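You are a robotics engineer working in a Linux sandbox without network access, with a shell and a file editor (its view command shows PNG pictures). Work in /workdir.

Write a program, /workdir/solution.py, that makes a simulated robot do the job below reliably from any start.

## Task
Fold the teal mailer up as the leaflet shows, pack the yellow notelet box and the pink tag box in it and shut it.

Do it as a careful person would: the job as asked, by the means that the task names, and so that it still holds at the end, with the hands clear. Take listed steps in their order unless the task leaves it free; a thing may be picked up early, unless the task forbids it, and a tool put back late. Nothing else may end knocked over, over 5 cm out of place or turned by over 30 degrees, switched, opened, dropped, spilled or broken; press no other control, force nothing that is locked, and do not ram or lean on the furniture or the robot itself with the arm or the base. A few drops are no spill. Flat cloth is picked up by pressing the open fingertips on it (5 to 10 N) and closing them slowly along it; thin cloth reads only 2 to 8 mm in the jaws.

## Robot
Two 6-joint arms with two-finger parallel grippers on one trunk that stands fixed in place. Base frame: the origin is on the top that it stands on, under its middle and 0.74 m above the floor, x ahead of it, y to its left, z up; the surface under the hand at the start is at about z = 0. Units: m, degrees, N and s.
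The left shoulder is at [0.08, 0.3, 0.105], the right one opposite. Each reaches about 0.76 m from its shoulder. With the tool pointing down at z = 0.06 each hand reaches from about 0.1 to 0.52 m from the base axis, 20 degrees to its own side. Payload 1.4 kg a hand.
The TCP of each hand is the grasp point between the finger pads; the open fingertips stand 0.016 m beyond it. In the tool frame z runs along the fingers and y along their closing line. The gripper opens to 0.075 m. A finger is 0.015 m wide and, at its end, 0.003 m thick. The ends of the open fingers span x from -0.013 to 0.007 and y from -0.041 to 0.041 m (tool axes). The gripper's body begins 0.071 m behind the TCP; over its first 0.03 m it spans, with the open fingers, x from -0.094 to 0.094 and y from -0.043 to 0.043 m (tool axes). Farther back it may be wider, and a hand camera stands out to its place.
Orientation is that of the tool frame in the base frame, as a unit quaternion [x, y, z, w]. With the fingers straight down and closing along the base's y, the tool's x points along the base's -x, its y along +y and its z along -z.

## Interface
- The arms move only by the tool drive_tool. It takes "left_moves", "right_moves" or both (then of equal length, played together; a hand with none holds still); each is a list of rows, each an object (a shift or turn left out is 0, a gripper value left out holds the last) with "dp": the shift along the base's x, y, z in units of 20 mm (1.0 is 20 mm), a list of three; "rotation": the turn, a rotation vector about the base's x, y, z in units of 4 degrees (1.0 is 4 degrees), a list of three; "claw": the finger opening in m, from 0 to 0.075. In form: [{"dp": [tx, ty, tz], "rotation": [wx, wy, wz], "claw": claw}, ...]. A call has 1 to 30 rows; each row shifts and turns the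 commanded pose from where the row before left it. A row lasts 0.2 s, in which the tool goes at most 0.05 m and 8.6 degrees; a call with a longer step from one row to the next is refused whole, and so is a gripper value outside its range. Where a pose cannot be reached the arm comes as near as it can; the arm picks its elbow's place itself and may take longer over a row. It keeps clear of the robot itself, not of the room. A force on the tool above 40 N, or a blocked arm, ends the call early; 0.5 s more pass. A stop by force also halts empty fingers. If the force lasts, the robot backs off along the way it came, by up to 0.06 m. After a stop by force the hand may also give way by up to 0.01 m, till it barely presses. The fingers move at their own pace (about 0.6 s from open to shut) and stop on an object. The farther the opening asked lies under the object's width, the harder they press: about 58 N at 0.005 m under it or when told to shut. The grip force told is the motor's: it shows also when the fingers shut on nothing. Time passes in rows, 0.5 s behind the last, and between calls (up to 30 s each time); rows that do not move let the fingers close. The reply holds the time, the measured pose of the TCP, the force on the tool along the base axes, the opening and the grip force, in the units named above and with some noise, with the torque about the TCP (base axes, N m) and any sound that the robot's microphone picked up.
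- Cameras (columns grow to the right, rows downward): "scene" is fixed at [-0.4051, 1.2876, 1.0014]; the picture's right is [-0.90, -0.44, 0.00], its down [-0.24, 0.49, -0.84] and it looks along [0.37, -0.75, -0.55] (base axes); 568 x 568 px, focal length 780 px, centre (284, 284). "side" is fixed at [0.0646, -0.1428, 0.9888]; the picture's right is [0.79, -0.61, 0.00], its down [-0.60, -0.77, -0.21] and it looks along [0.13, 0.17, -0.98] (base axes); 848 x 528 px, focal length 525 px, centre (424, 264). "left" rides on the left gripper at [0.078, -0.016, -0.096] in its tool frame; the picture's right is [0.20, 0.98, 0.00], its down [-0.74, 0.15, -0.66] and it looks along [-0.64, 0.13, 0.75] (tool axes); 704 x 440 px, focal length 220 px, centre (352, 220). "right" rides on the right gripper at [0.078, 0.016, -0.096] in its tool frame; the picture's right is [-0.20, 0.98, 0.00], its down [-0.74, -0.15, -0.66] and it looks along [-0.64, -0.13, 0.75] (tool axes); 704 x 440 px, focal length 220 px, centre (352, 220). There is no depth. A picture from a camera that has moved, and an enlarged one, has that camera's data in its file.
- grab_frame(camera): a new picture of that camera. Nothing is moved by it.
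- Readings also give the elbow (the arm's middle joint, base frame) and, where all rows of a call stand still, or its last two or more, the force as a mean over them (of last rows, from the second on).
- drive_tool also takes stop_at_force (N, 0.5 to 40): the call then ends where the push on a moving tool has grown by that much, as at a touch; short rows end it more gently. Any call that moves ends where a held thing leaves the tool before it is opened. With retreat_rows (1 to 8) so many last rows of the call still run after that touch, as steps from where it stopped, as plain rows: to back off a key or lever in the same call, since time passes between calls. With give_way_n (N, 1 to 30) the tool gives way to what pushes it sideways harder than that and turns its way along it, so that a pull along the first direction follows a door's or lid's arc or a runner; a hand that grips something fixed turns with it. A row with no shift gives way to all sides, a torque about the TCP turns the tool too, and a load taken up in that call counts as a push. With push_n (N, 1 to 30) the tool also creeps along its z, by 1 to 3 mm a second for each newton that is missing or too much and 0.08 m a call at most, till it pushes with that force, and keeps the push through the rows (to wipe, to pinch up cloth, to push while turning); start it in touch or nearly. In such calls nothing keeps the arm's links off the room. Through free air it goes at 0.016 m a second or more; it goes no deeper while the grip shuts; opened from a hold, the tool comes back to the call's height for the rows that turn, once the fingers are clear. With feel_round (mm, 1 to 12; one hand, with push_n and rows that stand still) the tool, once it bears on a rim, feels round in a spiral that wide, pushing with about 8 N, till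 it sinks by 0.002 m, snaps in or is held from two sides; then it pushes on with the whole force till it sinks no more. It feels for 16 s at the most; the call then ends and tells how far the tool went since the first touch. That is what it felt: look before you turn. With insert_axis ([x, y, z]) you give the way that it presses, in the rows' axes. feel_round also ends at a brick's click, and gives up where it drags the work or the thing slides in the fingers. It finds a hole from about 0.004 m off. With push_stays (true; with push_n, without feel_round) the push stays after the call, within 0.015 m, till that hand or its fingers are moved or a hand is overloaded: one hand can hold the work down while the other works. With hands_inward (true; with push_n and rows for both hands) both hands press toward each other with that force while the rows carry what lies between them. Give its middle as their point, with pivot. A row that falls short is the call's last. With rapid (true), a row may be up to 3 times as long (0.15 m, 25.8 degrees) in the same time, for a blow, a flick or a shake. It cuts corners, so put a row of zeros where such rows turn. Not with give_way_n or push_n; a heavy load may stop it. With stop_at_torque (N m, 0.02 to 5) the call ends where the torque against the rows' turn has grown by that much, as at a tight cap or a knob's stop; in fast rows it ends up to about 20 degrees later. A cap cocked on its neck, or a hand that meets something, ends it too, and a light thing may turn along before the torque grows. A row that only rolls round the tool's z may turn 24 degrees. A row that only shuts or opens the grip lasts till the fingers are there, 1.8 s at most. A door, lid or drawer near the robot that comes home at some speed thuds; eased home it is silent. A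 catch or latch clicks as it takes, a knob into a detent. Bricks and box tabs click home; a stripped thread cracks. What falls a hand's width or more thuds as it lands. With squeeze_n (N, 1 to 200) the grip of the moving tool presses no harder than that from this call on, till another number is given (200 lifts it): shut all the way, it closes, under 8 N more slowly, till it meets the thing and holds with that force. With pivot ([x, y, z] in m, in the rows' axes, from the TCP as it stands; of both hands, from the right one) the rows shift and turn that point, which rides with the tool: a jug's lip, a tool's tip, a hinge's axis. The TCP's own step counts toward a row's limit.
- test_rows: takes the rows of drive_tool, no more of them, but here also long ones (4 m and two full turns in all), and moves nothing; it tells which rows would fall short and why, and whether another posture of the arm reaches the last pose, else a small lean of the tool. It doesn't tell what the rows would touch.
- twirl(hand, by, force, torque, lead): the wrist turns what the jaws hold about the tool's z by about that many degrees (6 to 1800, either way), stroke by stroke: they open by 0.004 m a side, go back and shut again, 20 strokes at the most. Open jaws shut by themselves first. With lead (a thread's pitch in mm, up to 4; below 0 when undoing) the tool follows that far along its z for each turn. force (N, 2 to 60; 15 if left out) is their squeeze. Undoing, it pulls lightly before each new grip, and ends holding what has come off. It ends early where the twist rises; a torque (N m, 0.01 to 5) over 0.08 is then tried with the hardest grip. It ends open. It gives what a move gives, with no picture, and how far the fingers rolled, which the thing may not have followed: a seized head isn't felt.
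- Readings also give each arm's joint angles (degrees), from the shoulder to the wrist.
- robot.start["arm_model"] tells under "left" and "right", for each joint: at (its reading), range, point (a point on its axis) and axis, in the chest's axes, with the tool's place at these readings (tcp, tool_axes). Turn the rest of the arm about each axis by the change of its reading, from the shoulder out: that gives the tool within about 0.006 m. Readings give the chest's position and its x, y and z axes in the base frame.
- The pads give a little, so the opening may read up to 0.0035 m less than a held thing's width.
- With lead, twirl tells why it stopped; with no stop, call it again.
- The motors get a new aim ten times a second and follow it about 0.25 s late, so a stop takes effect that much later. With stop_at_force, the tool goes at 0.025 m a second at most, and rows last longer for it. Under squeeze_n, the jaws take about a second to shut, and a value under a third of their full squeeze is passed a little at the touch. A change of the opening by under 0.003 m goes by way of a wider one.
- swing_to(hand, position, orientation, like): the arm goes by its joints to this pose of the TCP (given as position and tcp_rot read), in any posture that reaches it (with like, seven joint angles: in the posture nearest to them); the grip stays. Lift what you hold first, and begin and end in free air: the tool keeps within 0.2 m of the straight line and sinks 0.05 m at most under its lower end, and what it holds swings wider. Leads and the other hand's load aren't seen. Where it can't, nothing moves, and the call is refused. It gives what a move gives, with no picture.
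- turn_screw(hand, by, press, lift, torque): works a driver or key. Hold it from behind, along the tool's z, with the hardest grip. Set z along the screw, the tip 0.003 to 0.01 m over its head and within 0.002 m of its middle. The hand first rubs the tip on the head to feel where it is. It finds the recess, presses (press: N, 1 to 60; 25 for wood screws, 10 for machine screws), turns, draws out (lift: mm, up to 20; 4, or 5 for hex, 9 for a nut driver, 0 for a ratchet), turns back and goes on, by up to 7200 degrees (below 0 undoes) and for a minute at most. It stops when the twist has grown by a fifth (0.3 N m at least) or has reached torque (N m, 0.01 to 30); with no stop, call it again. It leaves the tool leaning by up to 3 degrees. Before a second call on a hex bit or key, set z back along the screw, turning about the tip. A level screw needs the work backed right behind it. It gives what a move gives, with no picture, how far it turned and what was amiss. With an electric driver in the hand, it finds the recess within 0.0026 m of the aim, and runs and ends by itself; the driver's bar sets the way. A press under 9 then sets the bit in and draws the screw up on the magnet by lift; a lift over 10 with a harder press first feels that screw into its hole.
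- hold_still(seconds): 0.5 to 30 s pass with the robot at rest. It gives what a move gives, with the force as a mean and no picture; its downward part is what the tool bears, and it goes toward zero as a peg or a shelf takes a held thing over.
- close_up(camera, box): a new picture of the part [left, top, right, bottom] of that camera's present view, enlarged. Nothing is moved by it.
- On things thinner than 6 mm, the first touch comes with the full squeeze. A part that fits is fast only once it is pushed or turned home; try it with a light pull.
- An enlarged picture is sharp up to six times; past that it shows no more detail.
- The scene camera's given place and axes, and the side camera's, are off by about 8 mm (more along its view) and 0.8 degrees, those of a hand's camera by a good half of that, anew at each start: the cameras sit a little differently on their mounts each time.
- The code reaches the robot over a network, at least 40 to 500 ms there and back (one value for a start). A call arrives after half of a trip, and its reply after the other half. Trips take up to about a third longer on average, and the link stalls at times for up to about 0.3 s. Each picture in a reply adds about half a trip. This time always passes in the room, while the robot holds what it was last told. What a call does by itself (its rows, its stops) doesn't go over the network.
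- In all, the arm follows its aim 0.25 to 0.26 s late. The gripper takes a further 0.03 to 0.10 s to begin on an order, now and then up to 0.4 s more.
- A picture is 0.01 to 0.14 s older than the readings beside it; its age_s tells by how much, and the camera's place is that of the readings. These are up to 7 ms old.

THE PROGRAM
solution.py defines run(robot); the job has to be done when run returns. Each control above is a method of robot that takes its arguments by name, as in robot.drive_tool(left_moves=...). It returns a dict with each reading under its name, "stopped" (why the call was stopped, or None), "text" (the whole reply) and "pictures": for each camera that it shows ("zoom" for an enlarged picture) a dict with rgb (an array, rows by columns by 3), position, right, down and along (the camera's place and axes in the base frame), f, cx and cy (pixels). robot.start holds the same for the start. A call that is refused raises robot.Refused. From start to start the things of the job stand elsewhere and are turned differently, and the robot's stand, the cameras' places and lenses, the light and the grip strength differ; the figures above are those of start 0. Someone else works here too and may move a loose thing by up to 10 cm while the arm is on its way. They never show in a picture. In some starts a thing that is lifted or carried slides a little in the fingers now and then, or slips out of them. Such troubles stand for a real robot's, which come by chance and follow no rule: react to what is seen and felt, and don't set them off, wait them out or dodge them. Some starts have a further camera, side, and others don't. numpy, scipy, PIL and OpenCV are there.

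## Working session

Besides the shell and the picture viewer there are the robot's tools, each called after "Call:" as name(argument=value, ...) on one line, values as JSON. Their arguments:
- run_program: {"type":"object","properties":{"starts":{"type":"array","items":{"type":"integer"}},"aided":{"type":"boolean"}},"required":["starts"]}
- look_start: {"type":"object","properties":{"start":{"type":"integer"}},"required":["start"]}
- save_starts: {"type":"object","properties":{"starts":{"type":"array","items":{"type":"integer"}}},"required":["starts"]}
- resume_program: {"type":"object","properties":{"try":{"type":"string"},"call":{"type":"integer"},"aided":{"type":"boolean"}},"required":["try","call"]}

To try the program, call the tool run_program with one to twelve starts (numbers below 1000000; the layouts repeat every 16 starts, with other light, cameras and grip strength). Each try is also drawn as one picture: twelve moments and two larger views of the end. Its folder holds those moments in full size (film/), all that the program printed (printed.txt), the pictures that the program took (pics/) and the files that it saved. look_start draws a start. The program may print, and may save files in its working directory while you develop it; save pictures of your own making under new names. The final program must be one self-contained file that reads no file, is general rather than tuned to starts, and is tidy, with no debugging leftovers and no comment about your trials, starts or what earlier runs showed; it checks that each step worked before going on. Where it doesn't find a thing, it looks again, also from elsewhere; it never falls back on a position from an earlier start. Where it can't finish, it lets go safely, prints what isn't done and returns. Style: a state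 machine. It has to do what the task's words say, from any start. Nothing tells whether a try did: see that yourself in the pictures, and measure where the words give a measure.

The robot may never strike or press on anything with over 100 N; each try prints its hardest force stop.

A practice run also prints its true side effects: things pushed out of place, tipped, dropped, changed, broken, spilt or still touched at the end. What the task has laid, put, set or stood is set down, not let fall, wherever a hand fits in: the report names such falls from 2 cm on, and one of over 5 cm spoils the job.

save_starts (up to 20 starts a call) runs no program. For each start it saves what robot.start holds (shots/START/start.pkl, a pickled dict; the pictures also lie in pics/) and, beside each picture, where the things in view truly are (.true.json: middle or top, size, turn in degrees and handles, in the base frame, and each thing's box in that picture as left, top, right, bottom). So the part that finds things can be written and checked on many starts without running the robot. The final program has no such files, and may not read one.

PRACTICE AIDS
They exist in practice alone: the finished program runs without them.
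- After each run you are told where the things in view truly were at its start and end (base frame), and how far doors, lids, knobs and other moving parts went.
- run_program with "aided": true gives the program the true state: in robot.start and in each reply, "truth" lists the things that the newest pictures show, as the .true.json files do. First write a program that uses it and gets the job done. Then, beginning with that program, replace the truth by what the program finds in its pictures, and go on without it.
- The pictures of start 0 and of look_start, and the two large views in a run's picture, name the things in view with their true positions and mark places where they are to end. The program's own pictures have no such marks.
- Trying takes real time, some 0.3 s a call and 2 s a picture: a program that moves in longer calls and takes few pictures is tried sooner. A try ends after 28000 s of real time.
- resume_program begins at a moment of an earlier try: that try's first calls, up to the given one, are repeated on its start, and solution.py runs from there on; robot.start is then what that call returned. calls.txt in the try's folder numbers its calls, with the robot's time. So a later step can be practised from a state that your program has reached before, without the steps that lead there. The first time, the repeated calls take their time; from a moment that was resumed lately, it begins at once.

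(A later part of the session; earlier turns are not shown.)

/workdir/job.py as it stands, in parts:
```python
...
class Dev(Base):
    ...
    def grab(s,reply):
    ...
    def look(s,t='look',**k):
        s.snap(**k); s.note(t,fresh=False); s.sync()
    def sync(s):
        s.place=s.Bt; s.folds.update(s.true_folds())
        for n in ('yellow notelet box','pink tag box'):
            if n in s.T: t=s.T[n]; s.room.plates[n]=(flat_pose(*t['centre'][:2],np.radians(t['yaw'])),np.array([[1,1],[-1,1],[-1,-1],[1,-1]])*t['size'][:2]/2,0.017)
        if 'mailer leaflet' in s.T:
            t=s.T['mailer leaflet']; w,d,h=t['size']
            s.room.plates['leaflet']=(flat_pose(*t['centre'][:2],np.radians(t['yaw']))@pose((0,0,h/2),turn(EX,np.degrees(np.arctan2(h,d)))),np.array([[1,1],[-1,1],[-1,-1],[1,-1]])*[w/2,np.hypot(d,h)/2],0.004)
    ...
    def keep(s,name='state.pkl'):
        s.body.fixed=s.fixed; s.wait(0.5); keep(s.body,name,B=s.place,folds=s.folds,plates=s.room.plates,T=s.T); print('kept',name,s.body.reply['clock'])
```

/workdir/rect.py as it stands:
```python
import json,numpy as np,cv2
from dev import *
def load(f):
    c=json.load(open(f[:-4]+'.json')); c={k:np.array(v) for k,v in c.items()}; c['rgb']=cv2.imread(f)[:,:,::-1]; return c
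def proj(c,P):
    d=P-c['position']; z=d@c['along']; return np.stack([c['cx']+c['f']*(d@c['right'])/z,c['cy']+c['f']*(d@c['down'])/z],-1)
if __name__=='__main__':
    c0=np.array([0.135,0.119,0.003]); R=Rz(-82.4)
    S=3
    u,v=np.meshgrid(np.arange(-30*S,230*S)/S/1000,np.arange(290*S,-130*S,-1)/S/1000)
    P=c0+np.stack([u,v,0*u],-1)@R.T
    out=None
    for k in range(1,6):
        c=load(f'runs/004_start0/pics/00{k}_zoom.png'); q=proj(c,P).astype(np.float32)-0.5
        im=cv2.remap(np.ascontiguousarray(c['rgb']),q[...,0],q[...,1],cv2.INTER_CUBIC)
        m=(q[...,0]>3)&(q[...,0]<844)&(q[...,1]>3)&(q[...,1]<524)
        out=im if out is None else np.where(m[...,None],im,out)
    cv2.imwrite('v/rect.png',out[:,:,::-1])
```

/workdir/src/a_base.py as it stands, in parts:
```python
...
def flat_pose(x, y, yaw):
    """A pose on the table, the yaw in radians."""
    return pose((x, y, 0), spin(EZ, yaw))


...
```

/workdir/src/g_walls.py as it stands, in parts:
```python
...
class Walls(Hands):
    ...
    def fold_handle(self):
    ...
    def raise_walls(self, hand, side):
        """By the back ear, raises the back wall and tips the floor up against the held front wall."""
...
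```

```bash
cd /workdir && cat src/g_walls.py lab.py job.py off.py solution.py
```

```text
# ---------------------------------------------------------------- flaps and walls

HOLD = 14.0                                  # N with which a hand holds the card down
BITE = 6.0                                   # N with which a finger bears on an edge to lift it
WIDE = 0.075
ROOMY = 0.02                                 # a gap beyond which more is no better
TIGHT = 0.003                                # the least gap that is dared
WORK_PLACE = flat_pose(0.235, 0, -np.pi / 2)
HAND_AT = dict(zip(SIDES, HANDS))


class Flap:
    """A flap that lies flat and folds about a line along y. Its measures are in mm."""

    def __init__(self, side, fold, length, v):
        self.side, self.length = side, length
        self.fold, self.out = np.array([side * fold, v, 0]), side * EX

    def radial(self, angle):
        return self.out * cos(angle) + EZ * sin(angle)

    def pad(self, angle, radius, roll, lean=0):
        """The open jaws, the outer pad at the flap's edge."""
        return at(self.fold + radius * self.radial(angle), tool(self.side, 7, lean, roll), self.out, 0.06)

    def plough(self, roll, lean=0, count=4):
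        """Poses and forces with which the shut fingers go under the lifted flap and fold it right over."""
        # angle, share of the length, tilt and force
        steps = between([(14, 1.3, 25, 0), (2, 1.25, 25, 0), (5, 0.92, 25, 1), (20, 0.8, 25, 2), (45, 0.82, 22, 2),
                         (70, 0.85, 18, 2), (95, 0.75, 14, 2), (120, 0.72, 12, 2), (145, 0.72, 10, 3),
                         (168, 0.72, 10, 4)], count)
        return ([at(self.fold + share * self.length * self.radial(a), tool(self.side, tilt, lean, roll))
                 for a, share, tilt, _ in steps], [force * self.radial(a + 90) for a, _, _, force in steps])


class Walls(Hands):
    """Raises the front and back walls and folds their ears in."""

    def lift_edge(self, hand, flap, roll, lean, top):
        """Bears on a flat flap's edge with a pad and takes it up by friction. Tells whether it held."""
        def pad(angle, radius, z):
            return shifted(flap.pad(angle, radius, roll, lean), z * MM * EZ)

        def reached():
            return self.tip(hand, flap.out) - flap.fold

        self.press(hand, pad(0, flap.length + 9, -2), 2, 0.06)
        self.trace(hand, [pad(0, flap.length + d, -1) for d in (6, 4, 2, 0, 0, 0)], still=1,
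                   push=np.outer([0.3, 0.5, 0.7, 0.9, 1, 1], -BITE * flap.out) - EZ)
        radius, table = reached() @ flap.out, reached()[2]
        self.note(f"seat {radius:.1f} {table:.1f}", hand)
        angles = np.r_[0, 1, 2:12:2, 12:top:3, top]
        self.trace(hand, [pad(a, radius, table) for a in angles], still=1,
                   push=[min(2, 0.6 + a / 3) * flap.radial(a + 90) - BITE * flap.radial(a - 5) for a in angles])
        held = np.hypot(reached() @ flap.out, reached()[2]) > radius - 8
        self.note(f"lifted {held}", hand)
        self.trace(hand, [pad(a, radius + 4, table) for a in np.linspace(top, 25, 6)] + [pad(25, radius + 25, 0)] * 2)
        return held

    def fold_over(self, hand, flap, roll, lean, seconds):
        poses, forces = flap.plough(roll, lean)
        self.slide(hand, poses[0], claw=0.0, still=2)
        self.trace(hand, poses, push=forces)
        self.wait(seconds)
        self.note("over", hand)
        self.trace(hand, poses[:len(poses) // 2:-2])
        self.withdraw(hand, (flap.side * 8, 0, 35))

    def handle_plan(self):
        """The back ear that is easiest to fold as the blank lies, with the hands' roles and turns."""
        def work(option):
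            hand, side, roll = option
            flap = Flap(side, EAR_FOLD, 52, 80)
            poses, forces = flap.plough(roll, count=1)
            parts = [self.stances(hand, [flap.pad(0, 61, roll)], 0.06),
                     self.stances(hand, [flap.pad(a, 52, roll) for a in (0, 70)], 0.06, -BITE * flap.out),
                     self.stances(hand, poses, 0, -2 * flap.out),
                     self.stances(hand, [self.ear_grip(side, 155, 0)], 0.05)]
            return None if None in parts else sum(parts, [])

        plans = []
        for option in [(hand, side, roll) for hand in HANDS for side in SIDES for roll in (90, -90)]:
            taken, side = work(option), option[1]
            if taken:
                holds = [at((-side * u, 82, 2), tool(-side, tilt, 0, roll)) for u in (70, 45) for tilt in (0, 15, 30)
                         for roll in (90, -90, 0)]
                hold, room = best_of(holds, lambda T: min(ROOMY, self.room.gap(
                    self.stances(partner(option[0]), [T], 0, -HOLD * EZ), self.things(), taken)))
                plans.append((min(room, self.room.gap(taken, self.things())), option, hold))
        return max(plans, key=lambda plan: plan[0], default=(UNREACHABLE, None, None))

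    def fold_handle(self):
        room, (hand, side, roll), hold = self.handle_plan()
        self.note(f"plan {hand} {side} {roll} room {room * 1000:.0f}")
        flap = Flap(side, EAR_FOLD, 52, 80)
        self.rest(hand)
        self.press(partner(hand), hold, HOLD, 0.0)
        if self.lift_edge(hand, flap, roll, 0, 70):
            self.fold_over(hand, flap, roll, 0, 2)
        self.leave(hand)
        self.leave(partner(hand))
        return hand, side

    def ear_grip(self, side, way, wall):
        """The pinch on a back ear that stands square to its wall."""
        ear = ear_name(side, 1)
        G = grip_on(side * (100 if way > 145 else 115), 86, 90 - side * (way - 90), -side)
        return panel_poses({ear: 90, "back wall": wall})[ear] @ G

    def pinch(self, hand, T, opening=0.05):
        """Comes along the fingers to a pose and shuts them on the card."""
        self.travel(hand, shifted(T, -0.06 * T[:3, 2]), opening)
        self.slide(hand, T, still=1)
        self.trace(hand, [T] * 5, np.linspace(0.8 * opening, 0, 5), still=2)
        self.note(f"grip {self.body.arms[hand].width}", hand)

    def let_go(self, hand, opening=0.04):
        self.leave(hand, -60 * self.here(hand)[:3, 2], claw=opening)

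    def drag(self, hand, G, goal):
        """Takes the mailer to a place by the grip G."""
        places = self.body.line(self.place, [goal], 0.01, 3)
        self.trace(hand, [inverse(self.place) @ place @ G for place in places], still=1)
        self.place = goal

    def raise_walls(self, hand, side):
        """By the back ear, raises the back wall and tips the floor up against the held front wall."""
        def grip(wall, floor=0):
            return about("front wall", -floor) @ self.ear_grip(side, 155, wall - floor)

        self.pinch(hand, grip(0))
        self.trace(hand, [grip(a) for a in range(0, 41, 4)], push=-3 * EZ)
        self.note("raised", hand)
        self.drag(hand, grip(40), WORK_PLACE)
        self.note("dragged", hand)
        other = partner(hand)
        self.press(other, at((-side * 40, -82, 2), tool(-side, 20, 8)), HOLD, 0.0)
        self.trace(hand, [grip(max(40, a + 15), a) for a in np.arange(0, 66, 2.5)], push=-2 * EZ)
        self.note("tipped", hand)
        self.wait(8)
        self.trace(hand, [grip(80, a) for a in np.arange(62, 34, -3)])
        self.leave(other)
        self.trace(hand, [grip(80, a) for a in np.arange(33, -1, -3)], push=-4 * EZ)
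        self.note("down", hand)
        self.wait(10)
        self.trace(hand, [grip(a) for a in range(80, 43, -4)], push=-2 * EZ)
        self.folds.update({"back wall": 44, "front wall": 30})
        self.let_go(hand)
import sys,pickle,glob,json,os
for f in sorted(glob.glob('/workdir/src/*.py')): exec(compile(open(f).read(),f,'exec'))
np.set_printoptions(suppress=True,linewidth=200,precision=1)
import vis
DOWN=np.diag([-1.,1,-1])
def aim(z,x):
    z=unit(z); x=unit(np.array(x,float)-z*np.dot(x,z)); return np.stack([x,np.cross(z,x),z],1)
def truth(reply): return {t['name'].replace('teal mailer','').strip() or 'mailer':t for t in reply['truth']}
def mailer_truth(reply):
    m=truth(reply)['mailer']; return flat_pose(*m['centre'][:2],np.radians(m['yaw']))
def angles(reply): return {k:v['now'] for k,v in truth(reply).items() if 'now' in v and abs(v['now'])>0.5}
def zoom(b,cam,P,half):
    c=b.fixed[cam]; X=carry(inverse(camera_pose(c)),P); u,v=project(c,X); h=c['f']*half/X[2]; H,W=c['rgb'].shape[:2]
    return b.robot.close_up(camera=cam,box=[max(0,int(u-h*1.2)),max(0,int(v-h)),min(W,int(u+h*1.2)),min(H,int(v+h))])['pictures']['zoom']
def views(b,h,B):
    arm=b.arms[h]; out=[]
    c=carry(B,(0,0.03,0)); d=unit((c-arm.foot)*[1,1,0]); s=np.cross(EZ,d)
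    for fw,sd,z,tilt,lean,roll in [(-.02,0,.13,10,0,0),(0,.04,.07,20,-15,70),(0,-.04,.07,20,15,-70),(.03,0,.05,8,0,20),(0,0,.06,50,0,85),(-.04,0,.06,15,25,0),(0,0,.06,50,0,-85),(0.02,0,.09,15,-25,-20)]:
        R=turn(s,-tilt)@turn(d,lean)@turn(EZ,roll)@aim(-EZ,-d)
        out.append(pose(c+fw*d+sd*s+z*EZ,R))
    return out
def calibrate(b,h,B):
    from scipy.optimize import least_squares
    arm=b.arms[h]; D=[]
    for k,V in enumerate(views(b,h,B)):
        if k==0: b.swing(h,V)
        else:
            why=b.follow({h:b.line(b.where(h),[V],0.03)},{h:0.0},1)
            if why: print(why); b.swing(h,b.where(h))
        c=b.picture(h); q,_=arm.solve(camera_pose(c)@inverse(arm.mount),arm.q)
        M,n,m,sd=vis.fit(c,inverse(arm.true_pose(q)@arm.true_mount())@B)
        if n<40: print('poor',k,n); continue
        D.append((q,arm.heading.copy(),B@inverse(M)@inverse(arm.mount)))
        def res(x):
            arm.error=ERROR_MEAN+x*ERROR_SPREAD
            return np.r_[np.concatenate([gap(arm.true_pose(q,s)@arm.true_mount()@inverse(arm.mount),T)/([0.0007]*3+[0.004]*3) for q,s,T in D]),x]
        o=least_squares(res,(arm.error-ERROR_MEAN)/ERROR_SPREAD); r=res(o.x)
    print(h,'cal rms mm',r[:-27].reshape(-1,6)[:,:3].std()*0.7,'off',np.degrees(arm.error[OFFSET]),arm.error[BASE]*1000,arm.error[MOUNT][:3]*1000)
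    return D
def keep(b,name,**extra):
    pickle.dump(dict(arms={h:a.__dict__ for h,a in b.arms.items()},fixed=b.fixed,**extra),open(name,'wb'))
def restore(robot,name):
    S=name if isinstance(name,dict) else pickle.load(open(name,'rb')); b=Body.__new__(Body); b.robot=robot; b.arms={}
    for h in HANDS: b.arms[h]=Arm.__new__(Arm); b.arms[h].__dict__.update(S['arms'][h])
    b.fixed=S['fixed']; b.reply=robot.start; return b,S
def fresh(robot):
    b=Body(robot); b.fixed={k:v for k,v in robot.start['pictures'].items() if k not in HANDS}; return b
TIPP=TIP_POINT
def sd(a): return np.sin(np.radians(a))
def cd(a): return np.cos(np.radians(a))
from lab import *
Base=[c for c in (globals().get(n) for n in ('Lid','Packing','Sides','Walls')) if c][0]
class Dev(Base):
    def __init__(s,robot,state=None):
        if state is None: super().__init__(robot); s.fixed={k:v for k,v in robot.start['pictures'].items() if k not in HANDS}; s.T={}
        else:
            S=pickle.load(open(state if state.startswith('/') else f'/workdir/runs/{state}','rb')); b,S=restore(robot,S)
            s.robot=robot; s.body=b; s.room=Room(b); s.fixed=b.fixed; s.place=S.get('B',np.eye(4)); s.folds=S.get('folds',{n:0. for n in PANELS}); s.room.plates=S.get('plates',{}); s.T=S.get('T',{})
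        s.cam='side' if 'side' in s.fixed else 'scene'; s.grab(robot.start)
    def grab(s,reply):
        T=truth(reply); s.T.update(T)
        if 'mailer' in T:
            m=T['mailer']; y0=np.radians(m['yaw']); s.tilt=m['tilt']; y=y0
            P=[(PANELS[k].pivot[:2],T[k]['pivot'][:2]) for k in ('front wall','back wall','left outer wall','right outer wall') if k in T]+[((0,0),m['centre'][:2])]
            if len(P)>2 and m['tilt']<2:
                a,c=np.array(P).transpose(1,0,2); a0=a-a.mean(0); c0=c-c.mean(0)
                y=np.arctan2((a0[:,0]*c0[:,1]-a0[:,1]*c0[:,0]).sum(),(a0*c0).sum()); y=y0+np.clip((y-y0+np.pi)%(2*np.pi)-np.pi,-.009,.009)
            s.Bt=flat_pose(*m['centre'][:2],y)
    def true_folds(s): return {k:v['now'] for k,v in s.T.items() if 'now' in v}
    def snap(s,half=0.16,p=(0,0,0.04),cam=None):
        cam=cam or s.cam; c=s.fixed[cam]; X=carry(inverse(camera_pose(c)),carry(s.place,p)); u,v=project(c,X); h=c['f']*half/X[2]; H,W=c['rgb'].shape[:2]
        r=s.robot.close_up(camera=cam,box=[max(0,int(u-h*1.2)),max(0,int(v-h)),min(W,int(u+h*1.2)),min(H,int(v+h))]); s.grab(r)
    def look(s,t='look',**k):
        s.snap(**k); s.note(t,fresh=False); s.sync()
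    def sync(s):
        s.place=s.Bt; s.folds.update(s.true_folds())
        for n in ('yellow notelet box','pink tag box'):
            if n in s.T: t=s.T[n]; s.room.plates[n]=(flat_pose(*t['centre'][:2],np.radians(t['yaw'])),np.array([[1,1],[-1,1],[-1,-1],[1,-1]])*t['size'][:2]/2,0.017)
        if 'mailer leaflet' in s.T:
            t=s.T['mailer leaflet']; w,d,h=t['size']
            s.room.plates['leaflet']=(flat_pose(*t['centre'][:2],np.radians(t['yaw']))@pose((0,0,h/2),turn(EX,np.degrees(np.arctan2(h,d)))),np.array([[1,1],[-1,1],[-1,-1],[1,-1]])*[w/2,np.hypot(d,h)/2],0.004)
    def note(s,t,h=None,fresh=True):
        if fresh: s.grab(s.body.reply)
        d=inverse(s.place)@s.Bt
        f={''.join(w[0] for w in k.split())+('t' if k.endswith('top') else 'g' if k.endswith('wing') else ''):round(v) for k,v in s.true_folds().items() if abs(v)>2.5}
        f={k:v for k,v in f.items() if getattr(s,'last',{}).get(k)!=v or not fresh}; s.last={**getattr(s,'last',{}),**f}
        print(f"{s.body.reply['clock']:.0f}s",t,'|',' '.join(f'{k}{v}' for k,v in f.items()),f'B {d[0,3]*1000:.0f},{d[1,3]*1000:.0f},{np.degrees(yaw_of(d)):.0f}'+(f' tilt{s.tilt}' if s.tilt else ''),*((np.round(s.tip(h)).astype(int),np.round(s.place[:3,:3].T@s.body.arms[h].force).astype(int)) if h else ()))
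    def keep(s,name='state.pkl'):
        s.body.fixed=s.fixed; s.wait(0.5); keep(s.body,name,B=s.place,folds=s.folds,plates=s.room.plates,T=s.T); print('kept',name,s.body.reply['clock'])
"offline planning checks with a fake robot"
from job import *
class Fake:
    def __init__(s,n): s.start=pickle.load(open(f'shots/{n}/start.pkl','rb')); s.start['truth']=[t for c in ('scene','side','left','right') if os.path.exists(f'shots/{n}/pics/000_{c}.true.json') for t in json.load(open(f'shots/{n}/pics/000_{c}.true.json'))['things']]
def make(n):
    j=Dev(Fake(n)); j.sync(); return j
if __name__=='__main__':
    import time
    for n in range(16):
        j=make(n); t=time.time(); print(n,end=' ')
        try: j.front_lift_plan()
        except Trouble as e: print(e)
        j.folds['front wall']=70; p=j.back_fold_plan(j.place); print('    back',round(p[0]*1000),p[1],round(time.time()-t,1))
import sys; sys.path.insert(0,'/workdir')
from job import *
def lift(j,hand,fold,out,L,R,opening,N,up,top,name):
  pad=lambda a,r,dz=0: at(fold+r*(out*cos(a)+EZ*sin(a))+dz*EZ,R,out,opening)
  def say(t):
        j.grab(j.body.reply); A=j.body.arms[hand]; F=j.place[:3,:3].T@A.force; p=j.tip(hand,out)-fold
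        print(t,p,'r %.1f a %.1f'%(np.hypot(p@out,p[2]),np.degrees(np.arctan2(p[2],p@out))),F,{k:v for k,v in j.true_folds().items() if abs(v)>1},np.degrees(A.q),np.degrees(A.aim-A.q),[(k,v) for k,v in j.body.reply.items() if isinstance(v,str) and k!='text'])
  j.press(hand,pad(0,L+9,-2),2,opening); j.grab(j.robot.grab_frame(camera=hand))
  j.trace(hand,[pad(0,L+d,-1) for d in (6,4,2,0,0,0)],push=np.outer([0.3,0.5,0.7,0.9,1,1],-N*out)-1*EZ,still=1); say('seat')
  t=j.tip(hand,out)-fold; r=t@out; z0=t[2]
  for A in ([0,1,2,4,6,8,10,12],np.arange(15,31,3),np.arange(33,top+1,3)):
      j.trace(hand,[pad(x,r,z0) for x in A],still=1,push=[up*min(1,.3+x/6)*(EZ*cos(x)-out*sin(x))-N*(out*cos(x-5)+EZ*sin(x-5)) for x in A]); say(A[-1]); print('gap',j.room.now('left').gap_to(j.room.now('right')),ball_gap(j.room.now('left').true,j.room.now('right').true))
  print(j.body.reply['text'][:1500]); print(list(j.body.reply)); return
  j.trace(hand,[pad(a,L+6) for a in np.linspace(top,10,8)]+[pad(10,L+14)]); say('off')
def run(robot):
  j=Dev(robot,'020_start15/state.pkl'); j.look()
  j.rest('left'); j.press('right',at((10,-85,-4),tool(-1,30,0)),12,0.0)
  lift(j,'left',np.array([85,-82,0.]),EX,52,tool(1,7,0,roll=-90),0.06,6,2,60,'')
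  print(np.degrees(j.body.arms['left'].limits).T)
```

```bash
cd /workdir; cat vis.py; cat m.py
```

```text
import json,numpy as np,cv2
from scipy.ndimage import map_coordinates
from dev import *
from rect import load,proj
HALF=np.array([(0,275.5),(50,275.5),(58.5,273.7),(66,268.8),(70.8,261),(72.5,252),(72.5,224),(77.5,224),(77.5,217.6),(125.7,200.3),(125.7,162.8),(113,142.8),(101.3,128.7),(91.3,121.7),(84.6,118.7),(77.5,117),(77.5,114.5),(85.3,114.5),(85.3,112.3),(112.3,110.3),(137,96.6),(137,63.9),(133,59.8),(85.3,59.5),(85.3,56.5),(93.6,57.8),(146.8,57.8),(146.8,53.5),(208.8,50.8),(208.8,-50.8),(146.8,-53.5),(146.8,-57.8),(93.6,-57.8),(85.3,-56.5),(85.3,-59.5),(133,-59.8),(137,-63.9),(137,-96.6),(112.3,-110.3),(85.3,-112.3),(85.3,-114.4),(10.7,-114.4),(7.6,-106.8),(0,-103.7)])/1000
OUT=np.vstack([HALF,HALF[-2:0:-1]*[-1,1]])
def samples(step=0.004):
    P=[];N=[]
    for a,b in zip(OUT,np.roll(OUT,-1,0)):
        L=np.linalg.norm(b-a); t=(b-a)/L; n=np.array([-t[1],t[0]])
        if L<0.006: continue
        for s in np.arange(0.002,L-0.0015,step):
            p=a+t*s
            if 0.055<abs(p[1])<0.061 and abs(p[0])<0.139: continue
            if abs(p[0])>0.205 and 0.016<abs(p[1])<0.043: continue
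            P.append(p);N.append(n)
    return np.c_[P,np.full(len(P),0.003)],np.c_[N,np.zeros(len(N))]
def teal(rgb):
    f=cv2.GaussianBlur(rgb.astype(np.float32),(0,0),0.7)
    return (f[...,1]-f[...,0])/(f[...,1]+f[...,0]+12), f.max(2)
def campose(c): return pose(c['position'],np.stack([c['right'],c['down'],c['along']],1))
def pj(c,X): return np.stack([c['cx']+c['f']*X[:,0]/X[:,2],c['cy']+c['f']*X[:,1]/X[:,2]],-1)
def fit(c,M,draw=None,ranges=(30,30,20,12,8,5,4,3)):
    """M: mailer in camera frame"""
    t,val=teal(c['rgb']);H,W=t.shape
    P,N=samples();M=M.copy()
    for rg in ranges:
        X=P@M[:3,:3].T+M[:3,3]; ok=X[:,2]>0.03
        X[~ok,2]=1
        q=pj(c,X); q2=pj(c,(P+np.cross(N,[0,0,1])*1e-3)@M[:3,:3].T+M[:3,3]); tg=q2-q; tg/=np.linalg.norm(tg,axis=1)[:,None]+1e-9
        n=np.c_[-tg[:,1],tg[:,0]]; n*=np.sign(np.sum(n*(pj(c,(P+N*1e-3)@M[:3,:3].T+M[:3,3])-q),1))[:,None]
        s=np.arange(-rg-3,rg+3.1,0.5); S=q[:,None]+n[:,None]*s[None,:,None]
        v=map_coordinates(t,[S[...,1]-.5,S[...,0]-.5],order=1,cval=np.nan); b=map_coordinates(val,[S[...,1]-.5,S[...,0]-.5],order=1,cval=0)
        g=v[:,4:-8]-v[:,8:-4]; good=(v[:,:-12]>0.22)&(v[:,12:]<0.12)&(b[:,12:]>55); ss=s[6:-6]
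        g=np.where(good,g,0); g=np.nan_to_num(g); k=np.argmax(g*np.exp(-0.5*(ss/rg)**2),1); ii=np.arange(len(k))
        ok&=g[ii,k]>0.1
        w=np.clip(g-0.5*g[ii,k][:,None],0,None)*(np.abs(ss[None]-ss[k][:,None])<=2); d=(w*ss).sum(1)/(w.sum(1)+1e-9)
        E=q+n*d[:,None]
        for it in range(5):
            X=P[ok]@M[:3,:3].T+M[:3,3]; r=np.sum((pj(c,X)-E[ok])*n[ok],1)
            a=np.c_[n[ok]*c['f']/X[:,2:],-np.sum(n[ok]*X[:,:2],1)*c['f']/X[:,2]**2]
            X0=np.array([0,0,0.15]); J=np.c_[a,np.cross(X-X0,a)]
            wt=1/(1+(r/max(0.6,rg/5))**2)
            A=J.T@(J*wt[:,None]); x=-np.linalg.solve(A+np.diag([1e4]*3+[1e2]*3),J.T@(r*wt))
            Rr=rv(x[3:]); M=pose(X0+Rr@(M[:3,3]-X0)+x[:3],Rr@M[:3,:3])
    if draw:
        im=np.ascontiguousarray(c['rgb'][:,:,::-1]).copy()
        X=P@M[:3,:3].T+M[:3,3]
        for p,o,z in zip(pj(c,X),ok,X[:,2]):
            if z>0.03 and np.abs(p).max()<2000: cv2.circle(im,tuple(int(a) for a in p),1,(0,255,255) if o else (0,0,255),-1)
        cv2.imwrite(draw,im)
    return M,int((np.abs(r)<1).sum()),float(np.median(np.abs(r))),np.sqrt(np.diag(np.linalg.inv(A+np.eye(6))))
if __name__=='__main__':
    import pickle
    L=pickle.load(open('runs/004_start0/log.pkl','rb')); B=pose([0.135,0.119,0],Rz(-82.4))
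    import glob; fs=[f for f in sorted(glob.glob('runs/004_start0/pics/*.png')) if '/000_' not in f and 'zoom' not in f]
    for tag,d in L:
        if tag=='move': mv=d
        if tag=='pic':
            h=list(d['cams'])[0]; c=load(fs.pop(0)); C=campose(c)
            M,n,m,sd=fit(c,np.linalg.inv(C)@B,f"v/f{d['n']}.png")
            T=T_of(mv[h+'_position'],mv[h+'_tcp_rot']); Tt=B@np.linalg.inv(M)@np.linalg.inv(C)@T
            print(d['n'],h,n,round(m,2),'tcp err',np.round((Tt-T)[:3,3]*1000,1),'rot',np.round(np.degrees(logR(Tt[:3,:3]@T[:3,:3].T)),1),'in tool',np.round(np.degrees(logR(T[:3,:3].T@Tt[:3,:3])),1),np.round(sd[:3]*1000,1),'cam',np.round((np.linalg.inv(T)@C)[:3,3]*1000,1))
#!/usr/bin/env python3
# montage: m.py run [pattern] [cols] [width] [first] [last]
import sys,glob
from PIL import Image,ImageDraw
run=glob.glob(f'runs/{sys.argv[1]}*')[0]; pat=sys.argv[2] if len(sys.argv)>2 else 'zoom'
cols=int(sys.argv[3]) if len(sys.argv)>3 else 3; w=int(sys.argv[4]) if len(sys.argv)>4 else 450
fs=sorted(glob.glob(f'{run}/film/*.png')) if pat=='film' else [f for f in sorted(glob.glob(f'{run}/pics/*.png')+glob.glob(f'{run}/*.jpg')) if any(p in f.split('/')[-1] for p in pat.split(',')) and '/000_' not in f]
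if len(sys.argv)>5: fs=fs[int(sys.argv[5]):int(sys.argv[6]) if len(sys.argv)>6 else None]
ims=[]
for f in fs:
    im=Image.open(f).convert('RGB')
    if 'zoom' in f and im.width>im.height*1.3: m=(im.width-int(im.height*1.25))//2; im=im.crop((m,0,im.width-m,im.height))
    im=im.resize((w,int(im.height*w/im.width)),Image.LANCZOS); ImageDraw.Draw(im).text((3,3),f.split('/')[-1],fill=(255,255,0)); ims.append(im)
h=max(i.height for i in ims); W=Image.new('RGB',(w*min(cols,len(ims)),h*((len(ims)-1)//cols+1)))
for k,im in enumerate(ims): W.paste(im,((k%cols)*w,(k//cols)*h))
W.save('v/a.png'); print(len(ims),W.size)
```

View /workdir/start0/pics/000_scene.png

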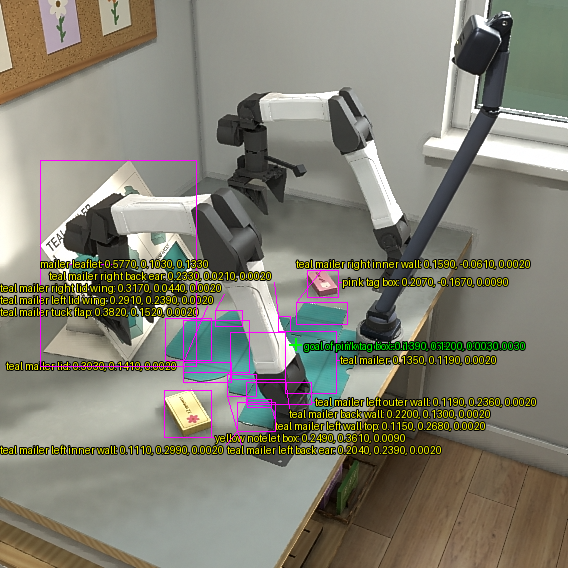

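View /workdir/start0/pics/000_side.png

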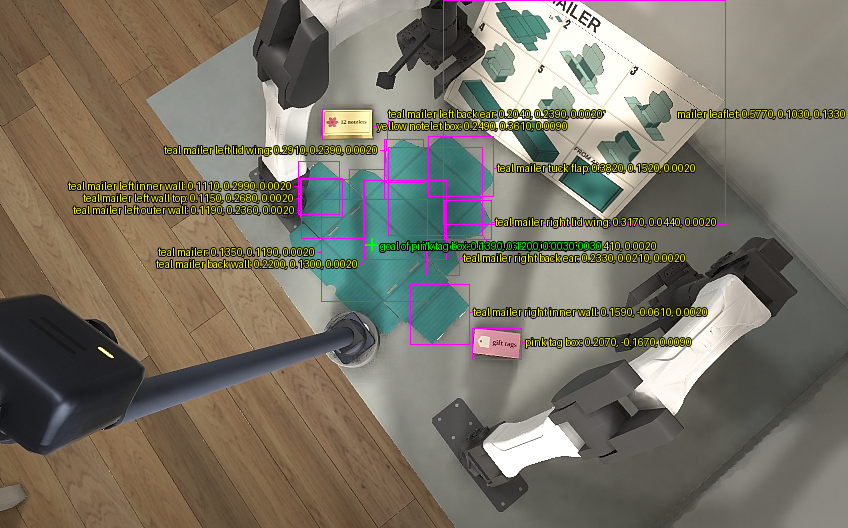

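```bash
cd /workdir && cat > solution.py <<'E'
import sys; sys.path.insert(0,'/workdir')
from job import *
def run(robot):
  j=Dev(robot,'006_start6/state.pkl'); j.place=flat_pose(0.148,0.029,np.radians(-101.8)); j.look()
  j.grab(robot.grab_frame(camera='side')); j.sync()
  hand,side=j.fold_handle(); j.look('handle'); j.keep('s1.pkl')
  j.raise_walls(hand,side); j.look('walls'); j.keep('s2.pkl')
E
tail -3 runs/006_start6/calls.txt
```

```text
40 94.4 s close_up
41 96.0 s drive_tool
42 96.1 s close_up
```

Call:
resume_program(try="006_start6", call=36, aided=true)

```text
start 6: the program crashed; ended at 182 s after 34 calls; force stops 0; side effects: order box front is still touched; order box left back ear is still touched; picture: runs/036_start6/film.png
truly, at the start (base frame, m): teal mailer middle [0.148, 0.029, 0.002], turned -102.0 degrees; yellow notelet box middle [0.258, 0.342, 0.009], turned -118.0 degrees; teal mailer inside top [0.152, 0.028, 0.003], turned -102.0 degrees; pink tag box middle [0.237, -0.314, 0.009], turned 84.0 degrees; teal mailer left lid wing middle [0.335, 0.09, 0.002], turned to 0.0 degrees (shut 90.0, open 0.0); teal mailer right lid wing middle [0.295, -0.102, 0.002], turned to 0.0 degrees (shut 90.0, open 0.0); teal mailer left back ear middle [0.253, 0.119, 0.002], turned to 0.0 degrees (shut 90.0, open 0.0); teal mailer left inner wall middle [0.185, 0.206, 0.002], turned to 0.0 degrees (shut 90.0, open 0.0); teal mailer left wall top middle [0.179, 0.175, 0.002], turned to 0.0 degrees (shut 90.0, open 0.0); teal mailer left outer wall middle [0.172, 0.144, 0.002], turned to -0.0 degrees (shut 90.0, open 0.0); teal mailer tuck flap middle [0.393, -0.022, 0.002], turned to -0.0 degrees (shut 90.0, open 0.0);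 teal mailer right back ear middle [0.208, -0.096, 0.002], turned to 0.0 degrees (shut 90.0, open 0.0); mailer leaflet middle [0.556, 0.011, 0.133], turned -80.0 degrees; teal mailer lid middle [0.314, -0.006, 0.002], turned to -0.0 degrees (shut 90.0, open 0.0); teal mailer right inner wall middle [0.111, -0.149, 0.002], turned to 0.0 degrees (shut 90.0, open 0.0); teal mailer back wall middle [0.232, 0.011, 0.002], turned to -0.0 degrees (shut 90.0, open 0.0)
truly, at the end (base frame, m): teal mailer middle [0.218, -0.004, 0.037], turned -92.0 degrees; yellow notelet box middle [0.258, 0.342, 0.009], turned -118.0 degrees; teal mailer inside top [0.22, -0.004, 0.04], turned -92.0 degrees; pink tag box middle [0.237, -0.314, 0.009], turned 84.0 degrees; teal mailer left back ear middle [0.245, 0.08, 0.103], turned to 89.9 degrees (shut 90.0, open 0.0); teal mailer front wall middle [0.145, -0.001, 0.002], turned to 38.1 degrees (shut 90.0, open 0.0); teal mailer right front ear middle [0.142, -0.111, 0.002], turned to 0.1 degrees (shut 90.0, open 0.0); teal mailer left outer wall middle [0.22, 0.114, 0.038], turned to 4.0 degrees (shut 90.0, open 0.0); teal mailer left lid wing middle [0.285, 0.092, 0.184], turned to 0.1 degrees (shut 90.0, open 0.0); teal mailer back wall middle [0.267, -0.005, 0.1], turned to 41.8 degrees (shut 90.0, open 0.0); teal mailer right outer wall middle [0.213, -0.121, 0.038], turned to 3.8 degrees (shut 90.0, open 0.0); teal mailer left wall top middle [0.22, 0.146, 0.04], turned to -0.0 degrees (shut 90.0, open 0.0); teal mailer lid middle [0.282, -0.006, 0.183], turned to -0.2 degrees (shut 90.0, open 0.0); teal mailer right wall top middle [0.21, -0.153, 0.04], turned to 0.0 degrees (shut 90.0, open 0.0); teal mailer left inner wall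 middle [0.22, 0.178, 0.042], turned to -0.0 degrees (shut 90.0, open 0.0); teal mailer left front ear middle [0.149, 0.108, 0.002], turned to 0.3 degrees (shut 90.0, open 0.0)
truly, parts that move: teal mailer left lid wing turns from 90 (shut) to 0 (open) degrees: 0 at the start, 0 to 0.1 on the way, 0.1 at the end; teal mailer right lid wing turns from 90 (shut) to 0 (open) degrees: 0 at the start, 0 to 0.2 on the way, 0.1 at the end; teal mailer left back ear turns from 90 (shut) to 0 (open) degrees: 0 at the start, 0 to 172 on the way, 89.9 at the end; teal mailer left inner wall turns from 90 (shut) to 0 (open) degrees: 0 at the start, 0 to 0 on the way, -0 at the end; teal mailer left wall top turns from 90 (shut) to 0 (open) degrees: 0 at the start, 0 to 0 on the way, -0 at the end; teal mailer left outer wall turns from 90 (shut) to 0 (open) degrees: -0 at the start, -0 to 4 on the way, 4 at the end; teal mailer tuck flap turns from 90 (shut) to 0 (open) degrees: -0 at the start, -0 to -0 on the way, -0 at the end; teal mailer right back ear turns from 90 (shut) to 0 (open) degrees: 0 at the start, 0 to 0.1 on the way, 0.1 at the end
85s look |  B 0,0,0
85s plan left -1 90 room 20 |  B 0,0,0
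103s seat 52.0 -0.5 |  B 0,0,-0 [-107   78    3] [-10  -3   2]
110s lifted True | lbe76 B 1,0,0 [-70  80  54] [-4 -1  5]
125s over | lbe172 B 1,0,0 [-46  80   8] [-2  1 10]
142s handle | lbe98 B 1,0,0
kept s1.pkl 143.6
151s grip 0.0019 | lbe91 B 0,0,0 [-88  83  11] [2 2 0]
154s raised | lbe90 bw39 B 2,-6,1 [-87  62  28] [0 3 4]
157s dragged | lbe91 bw38 B -0,-10,0 tilt1 [-89  61  29] [-2 -3  0]
170s tipped | row4 bw22 fw59 B -0,-37,1 tilt59 [-88 -16 128] [-1  2  0]
Traceback (most recent call last):
  File "solution.py", line 7, in run
    j.raise_walls(hand,side); j.look('walls'); j.keep('s2.pkl')
    ~~~~~~~~~~~~~^^^^^^^^^^^
  File "/workdir/src/g_walls.py", line 144, in raise_walls
    self.leave(other)
    ~~~~~~~~~~^^^^^^^
  File "/workdir/src/f_hands.py", line 113, in leave
    self.withdraw(hand, *(shifts or [(0, 0, 50)]), claw=claw)
    ~~~~~~~~~~~~~^^^^^^^^^^^^^^^^^^^^^^^^^^^^^^^^^^^^^^^^^^^^
  File "/workdir/src/f_hands.py", line 127, in withdraw
    self.trace(hand, [T] * (2 if claw is None else 4) + self.body.line(T, goals, 0.015), claw)
    ~~~~~~~~~~^^^^^^^^^^^^^^^^^^^^^^^^^^^^^^^^^^^^^^^^^^^^^^^^^^^^^^^^^^^^^^^^^^^^^^^^^^^^^^^^
  File "/workdir/src/f_hands.py", line 93, in trace
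    self.run({hand: poses}, None if claw is None else {hand: claw}, None if push is None else {hand: push}, still)
    ~~~~~~~~^^^^^^^^^^^^^^^^^^^^^^^^^^^^^^^^^^^^^^^^^^^^^^^^^^^^^^^^^^^^^^^^^^^^^^^^^^^^^^^^^^^^^^^^^^^^^^^^^^^^^^
  File "/workdir/src/f_hands.py", line 90, in run
    raise Trouble(why)
lab.Trouble: right hand out of reach, approached as far as the arm can: row 2 (row 2: the arm would meet the other arm; short by 0.003 m and 1.0 degrees)
```

```bash
cd /workdir && python m.py 036 film 4 400 && cat runs/036_start6/calls.txt | tail -36 | tr '\n' ';'
```

```text
12 (1600, 750)
35 81.0 s grab_frame;36 84.9 s drive_tool;37 85.0 s close_up;38 85.3 s grab_frame;39 86.9 s drive_tool;40 92.7 s drive_tool;41 95.9 s drive_tool;42 98.0 s drive_tool;43 101.1 s drive_tool;44 103.1 s drive_tool;45 109.7 s drive_tool;46 111.9 s drive_tool;47 113.8 s drive_tool;48 118.2 s drive_tool;49 122.6 s drive_tool;50 125.2 s hold_still;51 127.8 s drive_tool;52 129.4 s drive_tool;53 131.3 s drive_tool;54 133.2 s drive_tool;55 135.3 s drive_tool;56 141.2 s drive_tool;57 142.1 s swing_to;58 142.3 s close_up;59 143.6 s hold_still;60 146.3 s drive_tool;61 148.4 s drive_tool;62 151.0 s drive_tool;63 153.9 s drive_tool;64 156.8 s drive_tool;65 160.1 s drive_tool;66 163.4 s drive_tool;67 169.5 s drive_tool;68 178.2 s hold_still;69 180.9 s drive_tool;70 182.0 s drive_tool;
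```

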